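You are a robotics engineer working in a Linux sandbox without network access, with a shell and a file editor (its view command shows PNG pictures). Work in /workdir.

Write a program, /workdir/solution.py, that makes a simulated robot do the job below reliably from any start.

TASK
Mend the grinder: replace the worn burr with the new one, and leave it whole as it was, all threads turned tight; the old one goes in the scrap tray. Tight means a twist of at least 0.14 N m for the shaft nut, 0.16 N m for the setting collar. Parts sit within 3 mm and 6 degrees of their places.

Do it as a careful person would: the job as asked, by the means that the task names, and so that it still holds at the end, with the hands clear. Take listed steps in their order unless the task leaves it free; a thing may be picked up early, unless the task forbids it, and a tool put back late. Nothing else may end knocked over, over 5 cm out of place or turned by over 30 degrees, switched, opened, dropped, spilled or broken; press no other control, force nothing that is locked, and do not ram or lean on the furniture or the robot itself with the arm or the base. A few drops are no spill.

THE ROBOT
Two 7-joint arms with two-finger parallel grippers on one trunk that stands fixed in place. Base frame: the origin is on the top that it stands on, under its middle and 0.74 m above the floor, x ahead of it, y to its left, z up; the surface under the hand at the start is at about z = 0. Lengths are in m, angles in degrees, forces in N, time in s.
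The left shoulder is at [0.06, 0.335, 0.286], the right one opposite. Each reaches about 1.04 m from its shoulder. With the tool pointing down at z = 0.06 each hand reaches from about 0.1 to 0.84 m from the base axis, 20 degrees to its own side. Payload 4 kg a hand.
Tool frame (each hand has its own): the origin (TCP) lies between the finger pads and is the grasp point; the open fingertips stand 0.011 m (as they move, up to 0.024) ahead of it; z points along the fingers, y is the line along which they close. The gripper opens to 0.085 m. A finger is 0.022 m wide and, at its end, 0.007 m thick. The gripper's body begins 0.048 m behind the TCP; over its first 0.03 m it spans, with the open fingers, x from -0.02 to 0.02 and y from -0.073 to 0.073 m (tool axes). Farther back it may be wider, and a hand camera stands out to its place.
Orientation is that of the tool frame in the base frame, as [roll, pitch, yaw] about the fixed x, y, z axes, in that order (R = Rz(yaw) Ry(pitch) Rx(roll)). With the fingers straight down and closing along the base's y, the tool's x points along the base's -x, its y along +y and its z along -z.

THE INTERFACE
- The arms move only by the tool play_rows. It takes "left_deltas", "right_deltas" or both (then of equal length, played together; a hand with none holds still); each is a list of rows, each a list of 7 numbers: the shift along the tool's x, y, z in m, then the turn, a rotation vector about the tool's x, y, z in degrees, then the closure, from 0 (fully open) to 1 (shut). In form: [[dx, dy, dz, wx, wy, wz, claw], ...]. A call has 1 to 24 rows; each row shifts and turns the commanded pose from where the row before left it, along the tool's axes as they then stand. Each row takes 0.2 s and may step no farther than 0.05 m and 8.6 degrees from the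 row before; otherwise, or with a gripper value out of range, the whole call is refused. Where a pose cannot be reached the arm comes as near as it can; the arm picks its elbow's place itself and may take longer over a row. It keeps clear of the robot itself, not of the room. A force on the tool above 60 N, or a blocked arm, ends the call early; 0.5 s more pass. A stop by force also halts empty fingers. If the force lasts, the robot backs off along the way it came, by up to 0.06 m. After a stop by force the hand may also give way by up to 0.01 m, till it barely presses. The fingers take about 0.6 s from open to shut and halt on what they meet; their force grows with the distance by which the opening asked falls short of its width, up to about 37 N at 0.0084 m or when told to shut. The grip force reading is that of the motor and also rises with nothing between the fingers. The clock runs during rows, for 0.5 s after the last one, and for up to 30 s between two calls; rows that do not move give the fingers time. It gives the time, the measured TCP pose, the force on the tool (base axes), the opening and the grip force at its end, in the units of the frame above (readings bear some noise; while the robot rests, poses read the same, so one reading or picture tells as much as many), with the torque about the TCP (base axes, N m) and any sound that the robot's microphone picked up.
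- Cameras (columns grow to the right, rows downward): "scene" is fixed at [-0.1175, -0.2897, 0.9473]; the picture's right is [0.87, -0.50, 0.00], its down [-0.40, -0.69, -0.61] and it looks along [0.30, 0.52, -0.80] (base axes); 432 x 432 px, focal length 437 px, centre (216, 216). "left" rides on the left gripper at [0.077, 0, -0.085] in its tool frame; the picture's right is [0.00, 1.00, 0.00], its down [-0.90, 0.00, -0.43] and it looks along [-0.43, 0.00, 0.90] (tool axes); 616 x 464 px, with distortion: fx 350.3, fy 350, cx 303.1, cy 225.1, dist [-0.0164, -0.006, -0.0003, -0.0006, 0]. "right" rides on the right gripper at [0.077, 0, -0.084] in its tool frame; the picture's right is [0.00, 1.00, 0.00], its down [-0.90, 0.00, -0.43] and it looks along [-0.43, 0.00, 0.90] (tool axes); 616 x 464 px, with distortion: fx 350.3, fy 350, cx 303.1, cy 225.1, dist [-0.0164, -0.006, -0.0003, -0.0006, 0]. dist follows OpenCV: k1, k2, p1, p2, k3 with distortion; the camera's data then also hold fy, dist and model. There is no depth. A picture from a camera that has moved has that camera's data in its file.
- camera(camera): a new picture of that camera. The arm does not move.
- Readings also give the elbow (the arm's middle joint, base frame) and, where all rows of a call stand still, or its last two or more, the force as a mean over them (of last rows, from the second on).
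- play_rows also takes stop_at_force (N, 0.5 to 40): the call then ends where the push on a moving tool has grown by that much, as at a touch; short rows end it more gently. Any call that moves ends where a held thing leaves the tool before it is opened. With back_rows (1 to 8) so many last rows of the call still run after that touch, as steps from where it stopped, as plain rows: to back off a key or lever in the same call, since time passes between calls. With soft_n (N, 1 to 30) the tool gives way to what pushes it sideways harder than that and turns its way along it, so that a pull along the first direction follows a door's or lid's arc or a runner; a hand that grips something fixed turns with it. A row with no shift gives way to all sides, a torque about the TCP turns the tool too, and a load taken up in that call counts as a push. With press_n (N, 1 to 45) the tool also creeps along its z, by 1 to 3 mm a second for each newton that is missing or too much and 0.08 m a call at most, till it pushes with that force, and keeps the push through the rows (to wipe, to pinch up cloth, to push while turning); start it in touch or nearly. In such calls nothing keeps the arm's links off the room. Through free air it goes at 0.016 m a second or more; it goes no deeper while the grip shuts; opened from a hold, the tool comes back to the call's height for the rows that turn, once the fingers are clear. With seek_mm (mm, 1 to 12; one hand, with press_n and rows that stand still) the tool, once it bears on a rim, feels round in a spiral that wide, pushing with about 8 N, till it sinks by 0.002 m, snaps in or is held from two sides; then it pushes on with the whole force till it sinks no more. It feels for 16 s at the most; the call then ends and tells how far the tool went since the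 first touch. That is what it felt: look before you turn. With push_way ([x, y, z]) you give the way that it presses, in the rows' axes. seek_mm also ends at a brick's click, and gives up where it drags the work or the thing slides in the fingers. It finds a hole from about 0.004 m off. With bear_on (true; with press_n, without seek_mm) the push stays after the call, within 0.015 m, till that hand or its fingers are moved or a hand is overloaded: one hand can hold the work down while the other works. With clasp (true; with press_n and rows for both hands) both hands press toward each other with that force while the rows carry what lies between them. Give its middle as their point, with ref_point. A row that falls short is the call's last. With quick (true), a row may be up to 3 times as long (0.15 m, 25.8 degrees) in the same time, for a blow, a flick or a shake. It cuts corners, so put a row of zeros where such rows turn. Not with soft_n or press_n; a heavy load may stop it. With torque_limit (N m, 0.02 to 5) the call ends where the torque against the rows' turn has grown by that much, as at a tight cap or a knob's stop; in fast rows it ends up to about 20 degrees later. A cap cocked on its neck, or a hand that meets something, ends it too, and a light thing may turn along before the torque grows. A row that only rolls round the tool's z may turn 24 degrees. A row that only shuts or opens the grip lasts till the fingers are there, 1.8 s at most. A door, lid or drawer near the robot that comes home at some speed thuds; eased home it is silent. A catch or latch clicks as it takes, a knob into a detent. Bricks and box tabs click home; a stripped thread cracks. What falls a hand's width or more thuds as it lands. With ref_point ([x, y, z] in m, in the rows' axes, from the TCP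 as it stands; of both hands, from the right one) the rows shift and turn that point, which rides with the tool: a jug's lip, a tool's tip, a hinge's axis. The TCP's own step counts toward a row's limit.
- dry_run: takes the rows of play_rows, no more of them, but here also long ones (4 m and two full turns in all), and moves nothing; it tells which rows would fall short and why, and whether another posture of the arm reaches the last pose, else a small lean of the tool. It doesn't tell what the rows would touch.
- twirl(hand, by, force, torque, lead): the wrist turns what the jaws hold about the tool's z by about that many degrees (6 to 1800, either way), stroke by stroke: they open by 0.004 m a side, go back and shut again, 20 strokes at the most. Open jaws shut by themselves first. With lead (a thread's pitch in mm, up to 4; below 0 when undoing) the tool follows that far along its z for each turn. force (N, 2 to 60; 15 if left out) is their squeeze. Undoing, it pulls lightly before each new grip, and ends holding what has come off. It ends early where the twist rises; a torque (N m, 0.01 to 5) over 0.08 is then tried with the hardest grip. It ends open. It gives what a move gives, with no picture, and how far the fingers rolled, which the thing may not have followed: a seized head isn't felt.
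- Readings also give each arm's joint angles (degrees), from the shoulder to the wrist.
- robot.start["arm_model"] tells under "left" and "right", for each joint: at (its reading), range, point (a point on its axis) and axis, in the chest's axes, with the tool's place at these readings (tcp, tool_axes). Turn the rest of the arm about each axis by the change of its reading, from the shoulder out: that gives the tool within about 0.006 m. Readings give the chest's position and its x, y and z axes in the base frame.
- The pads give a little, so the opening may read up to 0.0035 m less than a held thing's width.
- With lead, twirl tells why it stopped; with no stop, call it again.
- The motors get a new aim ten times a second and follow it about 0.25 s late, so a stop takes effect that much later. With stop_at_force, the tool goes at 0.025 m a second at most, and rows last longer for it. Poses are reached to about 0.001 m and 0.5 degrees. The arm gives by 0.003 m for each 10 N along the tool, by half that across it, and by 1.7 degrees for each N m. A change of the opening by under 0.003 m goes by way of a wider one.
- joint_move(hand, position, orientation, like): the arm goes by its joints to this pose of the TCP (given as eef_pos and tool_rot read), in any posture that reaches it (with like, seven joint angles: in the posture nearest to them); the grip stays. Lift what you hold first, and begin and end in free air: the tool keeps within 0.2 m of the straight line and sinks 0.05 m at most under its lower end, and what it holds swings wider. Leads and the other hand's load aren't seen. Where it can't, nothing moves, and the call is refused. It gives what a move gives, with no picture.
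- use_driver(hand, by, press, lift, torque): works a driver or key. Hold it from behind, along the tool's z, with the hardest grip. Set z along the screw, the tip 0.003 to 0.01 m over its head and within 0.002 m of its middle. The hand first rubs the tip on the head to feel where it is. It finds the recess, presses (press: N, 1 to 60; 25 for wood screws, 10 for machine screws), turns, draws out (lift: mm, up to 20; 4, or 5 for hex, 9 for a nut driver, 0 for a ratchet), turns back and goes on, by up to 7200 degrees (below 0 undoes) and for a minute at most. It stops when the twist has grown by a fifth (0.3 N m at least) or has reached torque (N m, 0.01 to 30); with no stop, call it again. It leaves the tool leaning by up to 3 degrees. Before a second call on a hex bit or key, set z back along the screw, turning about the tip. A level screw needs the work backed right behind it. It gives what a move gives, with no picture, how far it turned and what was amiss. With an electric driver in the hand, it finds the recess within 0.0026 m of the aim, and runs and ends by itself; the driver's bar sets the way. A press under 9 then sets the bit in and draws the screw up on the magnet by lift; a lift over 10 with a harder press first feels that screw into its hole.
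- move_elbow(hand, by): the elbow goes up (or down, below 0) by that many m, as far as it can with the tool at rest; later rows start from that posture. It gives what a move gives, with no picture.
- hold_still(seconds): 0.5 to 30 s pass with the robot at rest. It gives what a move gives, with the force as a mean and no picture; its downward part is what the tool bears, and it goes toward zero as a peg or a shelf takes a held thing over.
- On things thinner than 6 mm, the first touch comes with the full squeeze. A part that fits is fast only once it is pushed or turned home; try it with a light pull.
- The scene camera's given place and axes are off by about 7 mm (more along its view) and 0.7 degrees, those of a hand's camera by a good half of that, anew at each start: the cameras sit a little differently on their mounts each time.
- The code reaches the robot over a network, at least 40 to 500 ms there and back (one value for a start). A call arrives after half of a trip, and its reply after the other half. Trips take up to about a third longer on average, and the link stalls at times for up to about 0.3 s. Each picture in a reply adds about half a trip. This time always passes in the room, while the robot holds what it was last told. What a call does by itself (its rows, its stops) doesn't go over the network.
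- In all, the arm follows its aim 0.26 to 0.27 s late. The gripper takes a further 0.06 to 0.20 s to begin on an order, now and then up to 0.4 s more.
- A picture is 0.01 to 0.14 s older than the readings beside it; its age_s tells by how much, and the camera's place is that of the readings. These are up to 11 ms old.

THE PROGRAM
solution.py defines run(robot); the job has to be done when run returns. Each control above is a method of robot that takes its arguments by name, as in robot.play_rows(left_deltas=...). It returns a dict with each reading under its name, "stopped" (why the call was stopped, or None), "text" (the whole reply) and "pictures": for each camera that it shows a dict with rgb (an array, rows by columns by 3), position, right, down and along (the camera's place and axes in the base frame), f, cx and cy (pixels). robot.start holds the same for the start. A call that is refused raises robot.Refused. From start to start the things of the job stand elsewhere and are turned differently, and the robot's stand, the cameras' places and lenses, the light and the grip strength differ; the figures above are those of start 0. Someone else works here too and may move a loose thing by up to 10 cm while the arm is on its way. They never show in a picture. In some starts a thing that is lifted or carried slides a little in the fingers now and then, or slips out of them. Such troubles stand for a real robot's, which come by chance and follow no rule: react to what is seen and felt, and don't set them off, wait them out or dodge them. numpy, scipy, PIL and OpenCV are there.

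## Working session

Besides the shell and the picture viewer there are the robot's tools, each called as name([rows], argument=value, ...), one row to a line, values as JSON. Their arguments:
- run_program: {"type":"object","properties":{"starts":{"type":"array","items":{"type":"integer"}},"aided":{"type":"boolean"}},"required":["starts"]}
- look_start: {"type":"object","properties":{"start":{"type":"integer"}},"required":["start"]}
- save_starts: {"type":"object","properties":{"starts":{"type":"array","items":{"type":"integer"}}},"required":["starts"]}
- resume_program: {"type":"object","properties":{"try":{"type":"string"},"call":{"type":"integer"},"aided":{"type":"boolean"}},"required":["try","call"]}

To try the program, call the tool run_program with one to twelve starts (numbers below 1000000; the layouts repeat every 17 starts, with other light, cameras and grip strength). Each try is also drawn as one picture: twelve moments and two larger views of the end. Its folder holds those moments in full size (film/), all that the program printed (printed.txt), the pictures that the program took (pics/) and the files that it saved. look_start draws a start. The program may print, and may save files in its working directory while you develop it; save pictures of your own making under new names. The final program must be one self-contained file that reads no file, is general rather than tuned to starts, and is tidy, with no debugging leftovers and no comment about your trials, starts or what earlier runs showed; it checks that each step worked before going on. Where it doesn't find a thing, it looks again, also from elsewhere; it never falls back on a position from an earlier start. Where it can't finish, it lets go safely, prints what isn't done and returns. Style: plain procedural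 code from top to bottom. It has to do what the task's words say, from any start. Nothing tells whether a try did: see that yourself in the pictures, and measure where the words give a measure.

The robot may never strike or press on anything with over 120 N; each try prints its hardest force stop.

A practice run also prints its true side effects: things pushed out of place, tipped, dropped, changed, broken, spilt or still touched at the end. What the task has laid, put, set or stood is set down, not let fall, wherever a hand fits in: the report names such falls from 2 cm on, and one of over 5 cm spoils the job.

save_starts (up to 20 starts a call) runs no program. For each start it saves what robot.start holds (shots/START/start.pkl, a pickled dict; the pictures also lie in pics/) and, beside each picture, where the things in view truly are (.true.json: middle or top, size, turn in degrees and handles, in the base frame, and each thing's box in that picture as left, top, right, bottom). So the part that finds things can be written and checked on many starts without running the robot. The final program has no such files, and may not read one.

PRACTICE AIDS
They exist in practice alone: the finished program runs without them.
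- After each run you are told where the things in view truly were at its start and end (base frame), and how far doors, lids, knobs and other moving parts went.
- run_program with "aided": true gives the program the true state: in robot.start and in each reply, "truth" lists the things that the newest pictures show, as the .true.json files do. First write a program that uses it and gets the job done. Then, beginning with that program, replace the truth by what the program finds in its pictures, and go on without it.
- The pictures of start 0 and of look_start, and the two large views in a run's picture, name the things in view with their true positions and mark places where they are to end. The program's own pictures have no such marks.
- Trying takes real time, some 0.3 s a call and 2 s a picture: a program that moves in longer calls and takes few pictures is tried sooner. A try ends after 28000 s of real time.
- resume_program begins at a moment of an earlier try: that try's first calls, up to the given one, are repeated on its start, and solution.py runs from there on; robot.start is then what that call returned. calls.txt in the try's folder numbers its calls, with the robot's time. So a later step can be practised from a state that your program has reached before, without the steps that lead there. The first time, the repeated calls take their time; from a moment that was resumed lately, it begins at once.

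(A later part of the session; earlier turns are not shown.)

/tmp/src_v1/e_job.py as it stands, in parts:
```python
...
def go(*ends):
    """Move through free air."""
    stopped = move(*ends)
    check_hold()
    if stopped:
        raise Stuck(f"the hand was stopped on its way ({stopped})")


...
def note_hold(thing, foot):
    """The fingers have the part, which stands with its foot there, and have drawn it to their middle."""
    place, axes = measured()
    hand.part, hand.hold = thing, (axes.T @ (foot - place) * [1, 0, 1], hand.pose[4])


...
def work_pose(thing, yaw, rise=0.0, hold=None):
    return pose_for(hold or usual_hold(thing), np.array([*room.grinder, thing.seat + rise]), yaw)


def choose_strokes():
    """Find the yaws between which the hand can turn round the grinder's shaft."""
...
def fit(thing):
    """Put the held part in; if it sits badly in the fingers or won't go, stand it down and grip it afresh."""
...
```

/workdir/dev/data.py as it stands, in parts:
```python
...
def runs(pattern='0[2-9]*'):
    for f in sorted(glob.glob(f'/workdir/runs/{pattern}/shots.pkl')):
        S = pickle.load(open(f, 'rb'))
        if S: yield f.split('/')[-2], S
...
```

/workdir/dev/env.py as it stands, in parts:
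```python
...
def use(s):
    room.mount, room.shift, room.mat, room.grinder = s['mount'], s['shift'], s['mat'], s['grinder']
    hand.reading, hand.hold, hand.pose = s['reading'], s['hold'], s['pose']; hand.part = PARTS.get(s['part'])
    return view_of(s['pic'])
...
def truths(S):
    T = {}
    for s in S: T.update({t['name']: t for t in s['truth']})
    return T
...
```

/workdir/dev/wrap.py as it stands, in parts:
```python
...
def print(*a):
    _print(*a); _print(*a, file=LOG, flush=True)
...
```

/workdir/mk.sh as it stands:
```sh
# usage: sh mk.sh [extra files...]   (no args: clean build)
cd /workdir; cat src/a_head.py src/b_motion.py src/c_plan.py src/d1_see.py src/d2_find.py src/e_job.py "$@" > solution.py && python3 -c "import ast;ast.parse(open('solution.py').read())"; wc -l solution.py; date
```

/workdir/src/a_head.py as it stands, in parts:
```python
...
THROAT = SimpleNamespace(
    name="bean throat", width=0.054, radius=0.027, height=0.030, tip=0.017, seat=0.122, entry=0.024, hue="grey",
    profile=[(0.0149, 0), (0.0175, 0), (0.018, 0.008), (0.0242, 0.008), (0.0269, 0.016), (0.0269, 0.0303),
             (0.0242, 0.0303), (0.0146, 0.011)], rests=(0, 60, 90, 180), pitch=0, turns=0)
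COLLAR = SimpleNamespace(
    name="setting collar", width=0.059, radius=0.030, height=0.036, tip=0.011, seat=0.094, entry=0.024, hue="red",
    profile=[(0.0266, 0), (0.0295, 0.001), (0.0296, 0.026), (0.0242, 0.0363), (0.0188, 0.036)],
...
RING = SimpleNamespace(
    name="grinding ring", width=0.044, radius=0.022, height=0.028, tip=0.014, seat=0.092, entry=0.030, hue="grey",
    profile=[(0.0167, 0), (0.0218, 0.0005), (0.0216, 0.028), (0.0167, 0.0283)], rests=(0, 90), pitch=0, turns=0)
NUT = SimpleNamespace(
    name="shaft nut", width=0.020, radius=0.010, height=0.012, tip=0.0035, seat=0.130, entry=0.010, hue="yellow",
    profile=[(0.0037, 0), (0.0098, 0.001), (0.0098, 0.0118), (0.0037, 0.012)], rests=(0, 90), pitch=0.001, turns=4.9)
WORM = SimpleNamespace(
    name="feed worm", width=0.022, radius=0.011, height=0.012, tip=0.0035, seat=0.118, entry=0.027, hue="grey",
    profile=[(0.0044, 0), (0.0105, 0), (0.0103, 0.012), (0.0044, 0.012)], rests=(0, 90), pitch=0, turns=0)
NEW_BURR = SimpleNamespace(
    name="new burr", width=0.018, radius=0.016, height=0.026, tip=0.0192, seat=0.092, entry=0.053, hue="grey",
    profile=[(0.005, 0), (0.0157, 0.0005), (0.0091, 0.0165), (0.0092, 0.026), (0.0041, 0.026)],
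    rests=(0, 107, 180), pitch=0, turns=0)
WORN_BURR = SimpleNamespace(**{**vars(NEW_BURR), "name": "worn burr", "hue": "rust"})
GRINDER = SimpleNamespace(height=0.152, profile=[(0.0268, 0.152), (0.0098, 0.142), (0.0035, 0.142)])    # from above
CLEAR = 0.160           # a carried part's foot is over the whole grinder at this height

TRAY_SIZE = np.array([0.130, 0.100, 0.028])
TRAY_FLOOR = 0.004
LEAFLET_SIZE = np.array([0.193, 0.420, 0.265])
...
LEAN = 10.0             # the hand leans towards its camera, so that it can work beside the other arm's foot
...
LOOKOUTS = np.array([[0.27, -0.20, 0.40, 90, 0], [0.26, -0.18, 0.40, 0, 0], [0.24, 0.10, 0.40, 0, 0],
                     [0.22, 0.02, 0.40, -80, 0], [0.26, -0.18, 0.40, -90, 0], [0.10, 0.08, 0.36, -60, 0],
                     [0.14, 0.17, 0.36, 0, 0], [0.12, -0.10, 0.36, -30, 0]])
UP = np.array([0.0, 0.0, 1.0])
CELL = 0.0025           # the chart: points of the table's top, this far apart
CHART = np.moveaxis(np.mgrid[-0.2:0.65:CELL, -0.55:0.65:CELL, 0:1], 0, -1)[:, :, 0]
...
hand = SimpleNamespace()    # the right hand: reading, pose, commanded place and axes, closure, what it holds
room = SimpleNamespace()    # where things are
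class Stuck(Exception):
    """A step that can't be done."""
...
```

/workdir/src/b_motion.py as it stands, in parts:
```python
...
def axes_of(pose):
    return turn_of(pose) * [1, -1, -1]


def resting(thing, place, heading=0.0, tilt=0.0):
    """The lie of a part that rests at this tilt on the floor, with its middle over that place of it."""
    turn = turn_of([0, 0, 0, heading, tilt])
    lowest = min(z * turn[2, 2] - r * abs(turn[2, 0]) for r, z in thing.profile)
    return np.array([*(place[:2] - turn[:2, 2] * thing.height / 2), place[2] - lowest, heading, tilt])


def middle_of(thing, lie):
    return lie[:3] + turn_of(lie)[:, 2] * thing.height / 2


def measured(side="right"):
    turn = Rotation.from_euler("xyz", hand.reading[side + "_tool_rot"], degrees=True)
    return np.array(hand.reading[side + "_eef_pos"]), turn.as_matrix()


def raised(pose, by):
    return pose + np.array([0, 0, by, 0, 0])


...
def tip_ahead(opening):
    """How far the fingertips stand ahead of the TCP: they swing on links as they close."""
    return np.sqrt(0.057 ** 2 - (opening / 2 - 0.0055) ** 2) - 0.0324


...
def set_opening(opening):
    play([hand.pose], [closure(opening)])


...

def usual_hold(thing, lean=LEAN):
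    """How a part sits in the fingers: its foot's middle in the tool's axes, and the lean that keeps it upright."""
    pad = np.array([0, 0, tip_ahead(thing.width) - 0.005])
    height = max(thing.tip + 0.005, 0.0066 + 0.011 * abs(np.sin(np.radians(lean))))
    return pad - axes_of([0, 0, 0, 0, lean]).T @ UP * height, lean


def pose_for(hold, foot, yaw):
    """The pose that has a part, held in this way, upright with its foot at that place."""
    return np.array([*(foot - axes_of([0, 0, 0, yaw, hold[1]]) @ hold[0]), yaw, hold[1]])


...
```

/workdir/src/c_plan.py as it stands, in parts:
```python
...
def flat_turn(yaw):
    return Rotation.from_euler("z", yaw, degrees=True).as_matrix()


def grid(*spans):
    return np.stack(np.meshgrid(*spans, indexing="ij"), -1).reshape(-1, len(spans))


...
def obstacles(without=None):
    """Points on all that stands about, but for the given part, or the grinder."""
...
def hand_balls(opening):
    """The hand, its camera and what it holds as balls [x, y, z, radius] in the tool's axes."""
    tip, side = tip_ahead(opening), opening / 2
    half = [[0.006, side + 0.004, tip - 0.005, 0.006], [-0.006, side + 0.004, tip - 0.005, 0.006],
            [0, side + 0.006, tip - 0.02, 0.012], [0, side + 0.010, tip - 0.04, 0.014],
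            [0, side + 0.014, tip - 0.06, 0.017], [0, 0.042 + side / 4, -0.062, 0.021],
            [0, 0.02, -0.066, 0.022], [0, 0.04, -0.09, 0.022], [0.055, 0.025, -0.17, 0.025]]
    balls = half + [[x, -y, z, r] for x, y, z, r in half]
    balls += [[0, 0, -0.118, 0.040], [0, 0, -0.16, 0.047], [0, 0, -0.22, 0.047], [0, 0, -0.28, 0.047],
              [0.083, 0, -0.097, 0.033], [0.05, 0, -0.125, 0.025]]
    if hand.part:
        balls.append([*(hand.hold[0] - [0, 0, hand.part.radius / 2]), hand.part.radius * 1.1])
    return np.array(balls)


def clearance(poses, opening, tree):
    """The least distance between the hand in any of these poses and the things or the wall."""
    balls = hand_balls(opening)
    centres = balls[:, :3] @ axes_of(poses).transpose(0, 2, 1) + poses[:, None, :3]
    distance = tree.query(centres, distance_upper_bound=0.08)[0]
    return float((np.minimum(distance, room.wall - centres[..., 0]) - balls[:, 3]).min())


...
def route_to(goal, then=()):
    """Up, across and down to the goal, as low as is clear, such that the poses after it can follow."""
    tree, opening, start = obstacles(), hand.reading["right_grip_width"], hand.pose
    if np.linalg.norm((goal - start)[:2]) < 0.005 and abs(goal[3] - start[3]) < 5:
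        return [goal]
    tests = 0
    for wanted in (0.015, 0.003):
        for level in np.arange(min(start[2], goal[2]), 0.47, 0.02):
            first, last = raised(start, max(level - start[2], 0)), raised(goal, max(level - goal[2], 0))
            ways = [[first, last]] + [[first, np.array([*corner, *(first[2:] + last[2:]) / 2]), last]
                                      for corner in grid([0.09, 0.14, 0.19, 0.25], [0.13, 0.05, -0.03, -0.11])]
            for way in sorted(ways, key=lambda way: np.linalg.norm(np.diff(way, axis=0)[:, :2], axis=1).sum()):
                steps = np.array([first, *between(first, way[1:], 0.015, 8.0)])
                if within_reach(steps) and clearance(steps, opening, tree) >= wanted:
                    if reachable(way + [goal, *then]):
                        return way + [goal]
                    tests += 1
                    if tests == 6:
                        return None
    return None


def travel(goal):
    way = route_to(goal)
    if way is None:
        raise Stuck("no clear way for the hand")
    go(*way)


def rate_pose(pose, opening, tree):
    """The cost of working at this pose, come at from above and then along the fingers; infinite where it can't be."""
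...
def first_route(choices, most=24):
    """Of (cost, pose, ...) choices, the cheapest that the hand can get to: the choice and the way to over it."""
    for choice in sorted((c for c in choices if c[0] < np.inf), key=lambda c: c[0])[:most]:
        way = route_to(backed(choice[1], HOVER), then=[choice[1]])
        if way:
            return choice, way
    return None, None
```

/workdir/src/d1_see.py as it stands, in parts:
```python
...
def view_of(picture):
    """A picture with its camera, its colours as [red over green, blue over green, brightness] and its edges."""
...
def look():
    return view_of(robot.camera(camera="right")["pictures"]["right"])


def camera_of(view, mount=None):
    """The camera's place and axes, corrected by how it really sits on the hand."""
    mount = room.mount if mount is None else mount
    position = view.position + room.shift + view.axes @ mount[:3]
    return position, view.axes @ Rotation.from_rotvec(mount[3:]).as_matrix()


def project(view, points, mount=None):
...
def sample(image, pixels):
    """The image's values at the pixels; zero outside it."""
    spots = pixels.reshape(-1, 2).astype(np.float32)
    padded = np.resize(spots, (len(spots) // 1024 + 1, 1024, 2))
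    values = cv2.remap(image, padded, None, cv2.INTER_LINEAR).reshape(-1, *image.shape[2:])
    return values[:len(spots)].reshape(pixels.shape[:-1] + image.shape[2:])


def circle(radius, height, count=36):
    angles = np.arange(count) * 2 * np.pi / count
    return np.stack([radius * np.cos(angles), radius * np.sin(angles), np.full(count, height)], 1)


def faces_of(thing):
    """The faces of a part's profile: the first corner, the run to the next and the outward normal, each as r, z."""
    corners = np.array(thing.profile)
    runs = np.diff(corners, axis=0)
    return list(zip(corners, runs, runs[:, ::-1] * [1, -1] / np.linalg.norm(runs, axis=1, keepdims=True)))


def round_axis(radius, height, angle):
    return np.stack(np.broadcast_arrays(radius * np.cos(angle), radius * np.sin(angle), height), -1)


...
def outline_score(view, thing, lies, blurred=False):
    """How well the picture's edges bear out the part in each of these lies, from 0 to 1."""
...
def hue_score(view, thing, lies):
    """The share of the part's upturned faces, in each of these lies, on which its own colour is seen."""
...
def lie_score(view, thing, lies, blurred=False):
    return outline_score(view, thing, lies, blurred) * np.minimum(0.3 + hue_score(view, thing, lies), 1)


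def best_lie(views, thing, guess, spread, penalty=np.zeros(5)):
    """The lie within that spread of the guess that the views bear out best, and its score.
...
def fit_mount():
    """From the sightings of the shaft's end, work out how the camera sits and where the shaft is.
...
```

```bash
cd /workdir && python3 - <<'EOF'
import re
def sub(path, old, new, count=1):
    s = open(path).read(); assert s.count(old) >= 1, (path, old); open(path, 'w').write(s.replace(old, new, count))
a = 'src/a_head.py'
for old, new in (("tip=0.017,", "tip=0.015,"), ("tip=0.011,", "tip=0.009,"), ("tip=0.014,", "tip=0.012,"), ("tip=0.0035, seat=0.130", "tip=0.0017, seat=0.130"), ("tip=0.0035, seat=0.118", "tip=0.0017, seat=0.118"), ("tip=0.0192,", "tip=0.0174,")):
    sub(a, old, new)
sub(a, '''GRINDER = SimpleNamespace(height=0.152, profile=[(0.0268, 0.152), (0.0098, 0.142), (0.0035, 0.142)])    # from above
CLEAR = 0.160           # a carried part's foot is over the whole grinder at this height
''', '''GRINDER = SimpleNamespace(height=0.152, hue="yellow", profile=[(0.0268, 0.152), (0.0098, 0.142), (0.0035, 0.142)])
CLEAR = 0.160           # a carried part's foot is over the whole grinder at this height
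TIGHT, SNUG = 0.26, 0.15    # the twist that the threads are turned to, and one that even a weak grip bears
''')
b = 'src/b_motion.py'
sub(b, '''def usual_hold(thing, lean=LEAN):
    """How a part sits in the fingers: its foot's middle in the tool's axes, and the lean that keeps it upright."""
    pad = np.array([0, 0, tip_ahead(thing.width) - 0.005])
    height = max(thing.tip + 0.005, 0.0066 + 0.011 * abs(np.sin(np.radians(lean))))
    return pad - axes_of([0, 0, 0, 0, lean]).T @ UP * height, lean


def pose_for(hold, foot, yaw):
    """The pose that has a part, held in this way, upright with its foot at that place."""
    return np.array([*(foot - axes_of([0, 0, 0, yaw, hold[1]]) @ hold[0]), yaw, hold[1]])
''', '''def dip(thing, lean):
    """How far the fingertips reach under the TCP when they hold the part at this lean."""
    return tip_ahead(thing.width) * np.cos(np.radians(lean)) + 0.011 * abs(np.sin(np.radians(lean)))


def usual_hold(thing, lean=LEAN):
    """How a part sits in the fingers: its foot's middle in the tool's axes, and the lean that keeps it upright."""
    pad, axes = np.array([0, 0, tip_ahead(thing.width) - 0.005]), axes_of([0, 0, 0, 0, lean])
    return pad - axes.T @ UP * (thing.tip + dip(thing, lean) + (axes @ pad)[2]), lean


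def pose_for(hold, lie):
    """The pose at which a part that is held in this way has that lie."""
    angles = [lie[3], lie[4] + hold[1]]
    return np.array([*(lie[:3] - axes_of([0, 0, 0, *angles]) @ hold[0]), *angles])
''')
c = 'src/c_plan.py'
sub(c, '''        balls.append([*(hand.hold[0] - [0, 0, hand.part.radius / 2]), hand.part.radius * 1.1])
''', '''        middle = hand.hold[0] + axes_of([0, 0, 0, 0, hand.hold[1]]).T @ UP * hand.part.height / 2
        balls.append([*middle, hand.part.radius * 1.15])
''')
sub(c, '''    """The least distance between the hand in any of these poses and the things or the wall."""
    balls = hand_balls(opening)
    centres = balls[:, :3] @ axes_of(poses).transpose(0, 2, 1) + poses[:, None, :3]
    distance = tree.query(centres, distance_upper_bound=0.08)[0]
    return float((np.minimum(distance, room.wall - centres[..., 0]) - balls[:, 3]).min())
''', '''    """The least distance between the hand in any of these poses and the things, the wall or the table."""
    balls = hand_balls(opening)
    centres = balls[:, :3] @ axes_of(poses).transpose(0, 2, 1) + poses[:, None, :3]
    table = np.where(balls[:, 2] < -0.05, centres[..., 2], np.inf)
    distance = np.min([tree.query(centres, distance_upper_bound=0.08)[0], room.wall - centres[..., 0], table], 0)
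    return float((distance - balls[:, 3]).min())
''')
sub(c, '''    for wanted in (0.015, 0.003):
        for level in np.arange(min(start[2], goal[2]), 0.47, 0.02):
            first, last = raised(start, max(level - start[2], 0)), raised(goal, max(level - goal[2], 0))
''', '''    for wanted, retreat in ((0.015, 0), (0.003, 0), (0.003, 0.025)):
        for level in np.arange(max(min(start[2], goal[2]), 0.11), 0.47, 0.02):
            first, last = start + [-retreat, 0, max(level - start[2], 0), 0, 0], raised(goal, max(level - goal[2], 0))
''')
EOF
cat > src/d2_find.py <<'EOF'


# ---------------------------------------------------------------- finding things

def has_hue(view, hue):
    """Which pixels have this colour, judged against the mat's, so that the light's own colour doesn't matter."""
    red, blue = np.moveaxis(view.colour[..., :2] - room.mat, -1, 0)
    masks = {"mat": (np.abs(red - blue) < 0.09) & (np.abs(red + blue) < 0.09),
             "grey": (red - blue > 0.09) & (red < 0.3) & (blue > -0.4),
             "yellow": (blue < -0.6) & (red < 0.52),
             "rust": (blue < -0.4) & (red > 0.42),
             "red": (blue > -0.4) & (red > 0.5)}
    return masks[hue].astype(np.float32)


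def hue_chart(view, hue, height):
    """Where the view sees that colour through the chart's points, lifted to that height."""
    return sample(has_hue(view, hue), project(view, CHART + height * UP))


def mat_chart(views, height=0.0):
    return np.max([hue_chart(view, "mat", height) for view in views], 0) > 0.9


def mean_within(chart, inner, outer):
    """For each cell, the chart's mean between these distances from it."""
    span = np.arange(-round(outer / CELL), round(outer / CELL) + 1) * CELL
    distance = np.hypot(span, span[:, None])
    ring = ((distance >= inner) & (distance <= outer)).astype(np.float32)
    return cv2.filter2D(chart, -1, ring / ring.sum())


def depth_within(chart):
    return cv2.distanceTransform(chart.astype(np.uint8), cv2.DIST_L2, 5) * CELL


def best_box(layers, yaws):
    """The x, y and yaw at which boxes best cover their charts, and the sum of the charts' means over them.

    A layer is a chart and a box: its middle's offset and its size."""
    best = -np.inf, None
    span = np.arange(-0.3, 0.3 + CELL / 2, CELL)
    offsets = grid(span, span).reshape(len(span), len(span), 2)
    for yaw in yaws:
        local, total = offsets @ flat_turn(yaw)[:2, :2], 0
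        for chart, middle, size in layers:
            box = (np.abs(local - middle) < np.array(size) / 2).all(-1).astype(np.float32)
            total = total + cv2.filter2D(chart.astype(np.float32), -1, box / box.sum(), borderType=cv2.BORDER_CONSTANT)
        if total.max() > best[0]:
            best = total.max(), np.array([*CHART.reshape(-1, 3)[total.argmax(), :2], yaw])
    return best[1], best[0]


def sight_shaft(view, guess):
    """The view, the pixel of the nut on the shaft's end and a score, in a list that is empty if it isn't seen there."""
    lie, score = best_lie([view], GRINDER, np.array([*guess[:2], 0, 0, 0]), [0.014, 0.014, 0, 0, 0])
    seen = score > 0.2 and hue_score(view, NUT, raised(lie, NUT.seat)[None])[0] > 0.5
    return [(view, project(view, lie[:3] + (NUT.seat + NUT.height) * UP), score)] if seen else []


def spot_grinder(views):
    """Of the small yellow spots, the one that most views bear out as the shaft's nut: its place and sightings."""
    best = 0, None, []
    for view in views:
        yellow = hue_chart(view, "yellow", NUT.seat + NUT.height) > 0.5
        _, _, stats, middles = cv2.connectedComponentsWithStats(yellow.astype(np.uint8))
        for area, (column, row) in zip(stats[:, cv2.CC_STAT_AREA] * CELL ** 2, middles):
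            if 0.0001 < area < 0.0008:
                place = CHART[round(row), round(column), :2]
                sightings = [sighting for other in views for sighting in sight_shaft(other, place)]
                total = sum(score for _, _, score in sightings)
                if len(sightings) > 1 and total > best[0]:
                    best = total, place, sightings
    return best[1:]


def spot_tray(views):
    """The yellow box through which no view sees the mat, or None."""
    heights = (0, TRAY_SIZE[2])
    yellow = np.max([np.min([hue_chart(view, "yellow", z) for z in heights], 0) for view in views], 0)
    chart = np.where(np.max([mat_chart(views, z) for z in heights], 0), -1, yellow)
    tray, score = best_box([(chart, [0, 0], TRAY_SIZE[:2])], np.arange(-90, 90, 3))
    return tray if score > 0.4 else None


def spot_leaflet(mat):
    """The large box with no mat under it, and mat along its front and its right end, or None."""
    depth, width = LEAFLET_SIZE[:2]
    layers = [(~mat, [depth / 2, 0], [depth, width]),
              (~mat, [0.01, 0], [0.02, width]), (~mat, [depth / 2, 0.01 - width / 2], [depth, 0.02]),
              (mat, [-0.01, 0], [0.02, width]), (mat, [depth / 2, -0.01 - width / 2], [depth, 0.02])]
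    leaflet, score = best_box(layers, np.arange(-30, 30.1, 1.5))
    return leaflet if score > 4.3 else None


def in_tray(places):
    return (np.abs((places[..., :2] - room.tray[:2]) @ flat_turn(room.tray[2])[:2, :2]) < TRAY_SIZE[:2] / 2).all(-1)


def floor_under(places):
    return places[..., :3] * [1, 1, 0] + TRAY_FLOOR * in_tray(places)[..., None] * UP


def spot_part(thing, views, tilts):
    """The likeliest place on the floor of a loose part that rests at one of these tilts, or None."""
    likely, bare = False, False
    for view in views:
        colour, mat = (hue_chart(view, hue, thing.height) for hue in (thing.hue, "mat"))
        around = mean_within(colour, thing.radius + 0.008, thing.radius + 0.016)
        likely |= mean_within(colour, 0, thing.radius) > around + 0.25
        bare |= mean_within(mat, 0, thing.radius) > 0.8
    floor = depth_within(mean_within(depth_within(room.free == 0), 0, 0) < 0.0225) > 0.03
    places = CHART[likely & ~bare & (floor | in_tray(CHART))]
    taken = cKDTree(np.vstack([obstacles(thing.name).data, *room.empty])[:, :2])
    places = floor_under(places[taken.query(places[:, :2])[0] > 0.008])
    if len(places) == 0:
        return None
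    shapes = np.array([resting(thing, np.zeros(3), heading, tilt)
                       for tilt in tilts for heading in range(0, 360, 30 if 0 < tilt < 180 else 360)])
    lies = np.pad(places, ((0, 0), (0, 2))) + shapes[:, None]
    scores = [np.sort([lie_score(view, thing, some, True) for view in views], 0)[-3:].mean(0) for some in lies]
    scores = np.max(scores, 0) - 0.2 * np.linalg.norm(places - room.last, axis=1)
    return places[scores.argmax()] if scores.max() > 0.02 else None


def shows_teeth(view, lie):
    """Whether the ring shows its 18 teeth, which run up to its top, as a ripple on the far side of its bore."""
    away = lie[:3] - camera_of(view)[0]
    angles, heights = np.radians(np.arange(-60, 61, 2)), np.linspace(0.021, 0.0275, 14)[:, None]
    wall = lie[:3] + round_axis(0.0115 + 0.19 * heights, heights, angles + np.arctan2(away[1], away[0]))
    shades = sample(view.colour, project(view, wall))[..., 2]
    window = np.hanning(len(angles))
    ripples = (shades - cv2.GaussianBlur(shades, (0, 0), 5, sigmaY=0.1)) @ (window * np.exp(18j * angles))
    return np.sqrt(np.mean(np.abs(ripples) ** 2)) / window.sum() > 0.007


# ---------------------------------------------------------------- looking

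def look_round(lookouts):
    """Go from one lookout to the next; after each, give all the views so far."""
    views = []
    set_opening(0.085)
    for pose in lookouts:
        way = route_to(pose)
        if way:
            go(*way)
            views.append(look())
            yield views


def survey():
    """Find the grinder, the scrap tray, the leaflet, the wall, the free part of the mat and the new burr."""
    go(np.array([min(hand.pose[0], 0.33), hand.pose[1], LOOKOUTS[0, 2], hand.pose[3], 0]))
    for views in look_round(LOOKOUTS):
        if len(views) < 5:
            continue
        patch = grid(np.arange(0.15, 0.4, 0.01), np.arange(-0.38, -0.1, 0.01), [0])
        colours = np.vstack([sample(view.colour, project(view, patch)) for view in views])
        room.mat = np.median(colours[colours[:, 2] > 0, :2], axis=0)
        room.grinder, room.sightings = spot_grinder(views)
        if room.grinder is None:
            continue
        fit_mount()
        mat = mat_chart(views)
        room.tray, room.leaflet = spot_tray(views), spot_leaflet(mat)
        room.wall = CHART[mat.sum(1) * CELL > 0.1, 0, 0].max()
        room.free = depth_within(cv2.medianBlur(mat.astype(np.uint8), 7))
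        if room.tray is not None and room.leaflet is not None:
            room.last = np.array([*room.grinder, 0])
            place = spot_part(NEW_BURR, views, [0])
            if place is not None:
                room.loose[NEW_BURR.name] = NEW_BURR, resting(NEW_BURR, place)
                return
    raise Stuck("the grinder, the new burr, the scrap tray and the leaflet are not all to be seen")


def calibrate():
    """Look at the shaft's end from near by and from three sides, which tells how the camera sits on the hand."""
    travel(work_pose(THROAT, -75, 0.14))
    choose_strokes()
    close = []
    for yaw, rise in ((-75, 0.14), (room.high, 0.06), (room.low, 0.045), (room.middle, 0.08), (room.high, 0.1)):
        if len(close) < 3:
            travel(work_pose(THROAT, yaw, rise))
            close += sight_shaft(look(), room.grinder)
    room.sightings += close
    if len(close) < 2 or fit_mount() > 4:
        raise Stuck("the views of the grinder's shaft don't agree")


def find_tray():
    """Look for the tray from where the hand is, and then from higher up."""
    tray = spot_tray([look()])
    for pose in LOOKOUTS[[1, 4, 2, 0]]:
        if tray is None:
            travel(pose)
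            tray = spot_tray([look()])
    if tray is None:
        raise Stuck("the scrap tray is nowhere to be seen")
    room.tray = tray


def confirm(thing):
    """Look whether a loose part lies about as noted; note it afresh if so, and else forget it."""
    lie = room.loose.pop(thing.name)[1]
    seen, score = best_lie([look()], thing, lie, [0.012, 0.012, 0, 10 * (0 < lie[4] < 180), 0])
    if score > (0.2 if np.linalg.norm(seen[:2] - lie[:2]) < 0.003 else 0.33):
        room.loose[thing.name] = thing, seen
    room.last = floor_under(middle_of(thing, lie))
    return thing.name in room.loose


def examine(thing, place):
    """Look closely at a place from three sides; if the part is there, note how it lies."""
    tree, views = obstacles(), []
    choices = [(rate_pose(pose, 0.085, tree) + pose[2] + abs(pose[3] - room.middle) / 1500, pose)
               for pose in grid(place[:1], place[1:2], [0.075, 0.15], np.arange(-180, 181, 20), [LEAN])]
    for _ in range(3):
        choice, way = first_route(choices)
        if way:
            go(*way)
            views.append(look())
            choices = [other for other in choices if abs(other[1][3] - choice[1][3]) > 50]
    fits = [best_lie(views, thing, resting(thing, place, 0, tilt), [0.014, 0.014, 0, 180 * (0 < tilt < 180), 0])
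            for tilt in thing.rests if views]
    lie, score = max(fits, key=lambda fit: fit[1], default=(None, 0))
    if score > 0.22:
        if thing is RING and lie[4] == 0 and np.mean([shows_teeth(view, lie) for view in views]) < 0.5:
            lie = resting(thing, lie, 0, 180)
        room.loose[thing.name] = thing, lie
    return score > 0.22


def search(thing):
    """Find a part that has fallen or been moved: first about where it was last, then all over the table."""
    room.empty = []
    go(raised(hand.pose, max(0.12 - hand.pose[2], 0)))
    near = grid(room.last[:1], room.last[1:2], [0.27], room.middle + np.array([0, -90, 90]), [0])
    for views in look_round([*near, *LOOKOUTS[[2, 3, 5, 6, 7, 1, 4, 0]]]):
        place = spot_part(thing, views, thing.rests)
        if place is not None:
            if examine(thing, place):
                return
            room.empty.append(place + round_axis(0.006, 0, np.arange(6)))
    raise Stuck(f"the {thing.name} is nowhere to be seen")


def look_at_hold():
    """Look whether the held part has slid or tilted between the pads, and note how it sits now."""
    view, (place, axes) = look(), measured()
    guess = np.array([*(place + axes @ hand.hold[0]), hand.pose[3], hand.pose[4] - hand.hold[1]])
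    lie, score = best_lie([view], hand.part, guess, [0.006, 0.0006, 0.014, 0, 24], [15, 0, 4, 0, 0.004])
    if score > 0.25 and best_lie([view], hand.part, guess, [0.001, 0.0006, 0.001, 0, 1])[1] < 0.7 * score:
        note_hold(hand.part, lie)


def rise_on_shaft(thing):
    """How far over its seat the part is seen in the grinder: 0 if it is home, None if it isn't there."""
    shifts = grid([-0.0005, 0, 0.0005], [-0.0005, 0, 0.0005], np.arange(-0.002, 0.025, 0.0005), [0], [0])
    lies, rise = shifts + [*room.grinder, thing.seat, 0, 0], None
    for yaw in (room.middle, room.high, room.low):
        travel(work_pose(thing, yaw, 0.188 - thing.seat - thing.tip))
        view = look()
        scores = outline_score(view, thing, lies)
        if scores.max() > 0.2 and hue_score(view, thing, lies)[scores.argmax()] > 0.4:
            if scores[shifts[:, 2] < 0.0022].max() > 0.8 * scores.max():
                return 0
            rise = shifts[scores.argmax(), 2]
    return rise
EOF
python3 - <<'EOF'
s=open('/workdir/src/d1_see.py').read()
i=s.index('def circle'); j=s.index('def faces_of')
open('/workdir/src/d1_see.py','w').write(s[:i]+s[j:])
s=open('/workdir/src/d2_find.py').read()
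s=s.replace("depth_within(mean_within(depth_within(room.free == 0), 0, 0) < 0.0225) > 0.03","depth_within(depth_within(room.free == 0) < 0.0225) > 0.03")
open('/workdir/src/d2_find.py','w').write(s)
EOF
cat > /tmp/w1.py <<'EOF'
exec(open('/workdir/dev/env.py').read())
import collections, time
# shaft sightings
for n,S in list(runs('031*'))+list(runs('034*'))[:5]:
    L=[s for s in S if 'survey' in s['tag']]; C=[s for s in S if 'calibrate' in s['tag']]
    use(C[0]); room.mount=np.zeros(6); room.shift=np.zeros(3); T=truths(L); g=np.array(T['setting collar']['centre'][:2])
    V=[view_of(s['pic']) for s in L]; t0=time.time()
    room.grinder, room.sightings = spot_grinder(V); a=fit_mount(); sc=[round(float(x[2]),2) for x in room.sightings]
    close=[x for s in C for x in sight_shaft(view_of(s['pic']), room.grinder)]
    room.sightings+=close; b=fit_mount()
    old=next(s for s in S if s['n']>C[-1]['n'])
    print(n,sc,[round(float(x[2]),2) for x in close],round(a,1),round(b,1),'err',np.round((room.grinder-g)*1e3,1),'mount diff',np.round((room.mount-old['mount'])*1e3,1),round(time.time()-t0))
EOF
python3 /tmp/w1.py
```

```text
031_start109 [0.39, 0.42, 0.4, 0.33] [0.46, 0.48, 0.43] 0.1 0.4 err [-1.  -0.5] mount diff [-0.1 -0.2  0.3 -0.4  0.1  0.7] 3
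031_start110 [0.42, 0.4, 0.31] [0.44, 0.39, 0.35] 0.2 0.4 err [-0.6  0.9] mount diff [ 0.3  0.2 -0.2  0.6 -0.5 -0. ] 2
031_start132 [0.45, 0.37, 0.27] [0.42, 0.42, 0.38] 0.4 0.4 err [ 0.2 -1.2] mount diff [ 0.   0.2 -0.2  0.5 -0.1  0.4] 3
031_start202 [0.39, 0.4, 0.37] [0.45, 0.51, 0.46] 0.2 0.2 err [-0.8 -0.4] mount diff [-0.   0.1 -0.3  0.5  0.   0.3] 4
031_start203 [0.42, 0.42, 0.39] [0.49, 0.53, 0.52] 0.2 0.2 err [-0.1 -0.9] mount diff [-0.1  0.1 -0.3  0.5  0.5  0. ] 3
031_start204 [0.43, 0.42, 0.41] [0.47, 0.51, 0.49] 0.3 0.2 err [-0.6 -1.3] mount diff [ 0.1 -0.   0.2 -0.  -0.3  0.2] 3
034_start300 [0.42, 0.42, 0.37] [0.43, 0.43, 0.33] 0.1 0.5 err [-0.7  0.9] mount diff [-0.   0.  -0.1  0.3  0.2  0.2] 2
034_start301 [0.43, 0.4, 0.34] [0.46, 0.52, 0.43] 0.1 0.4 err [ 1.2 -0.8] mount diff [ 0.   0.   0.   0.2 -0.   0.2] 4
034_start302 [0.45, 0.36] [0.45, 0.44, 0.45] 0.0 0.4 err [-0.7  0. ] mount diff [-0.1  0.5 -0.2  1.6  0.2 -0.8] 2
034_start303 [0.39, 0.39, 0.29] [0.46, 0.51, 0.46] 0.2 0.2 err [ 0.8 -0.4] mount diff [ 0.   0.  -0.1  0.  -0.  -0.2] 2
034_start304 [0.41, 0.4, 0.36] [0.44, 0.5, 0.38] 0.2 0.3 err [ 1.  -0.1] mount diff [-0.1  0.2 -0.   0.6  0.3  0.5] 4
```

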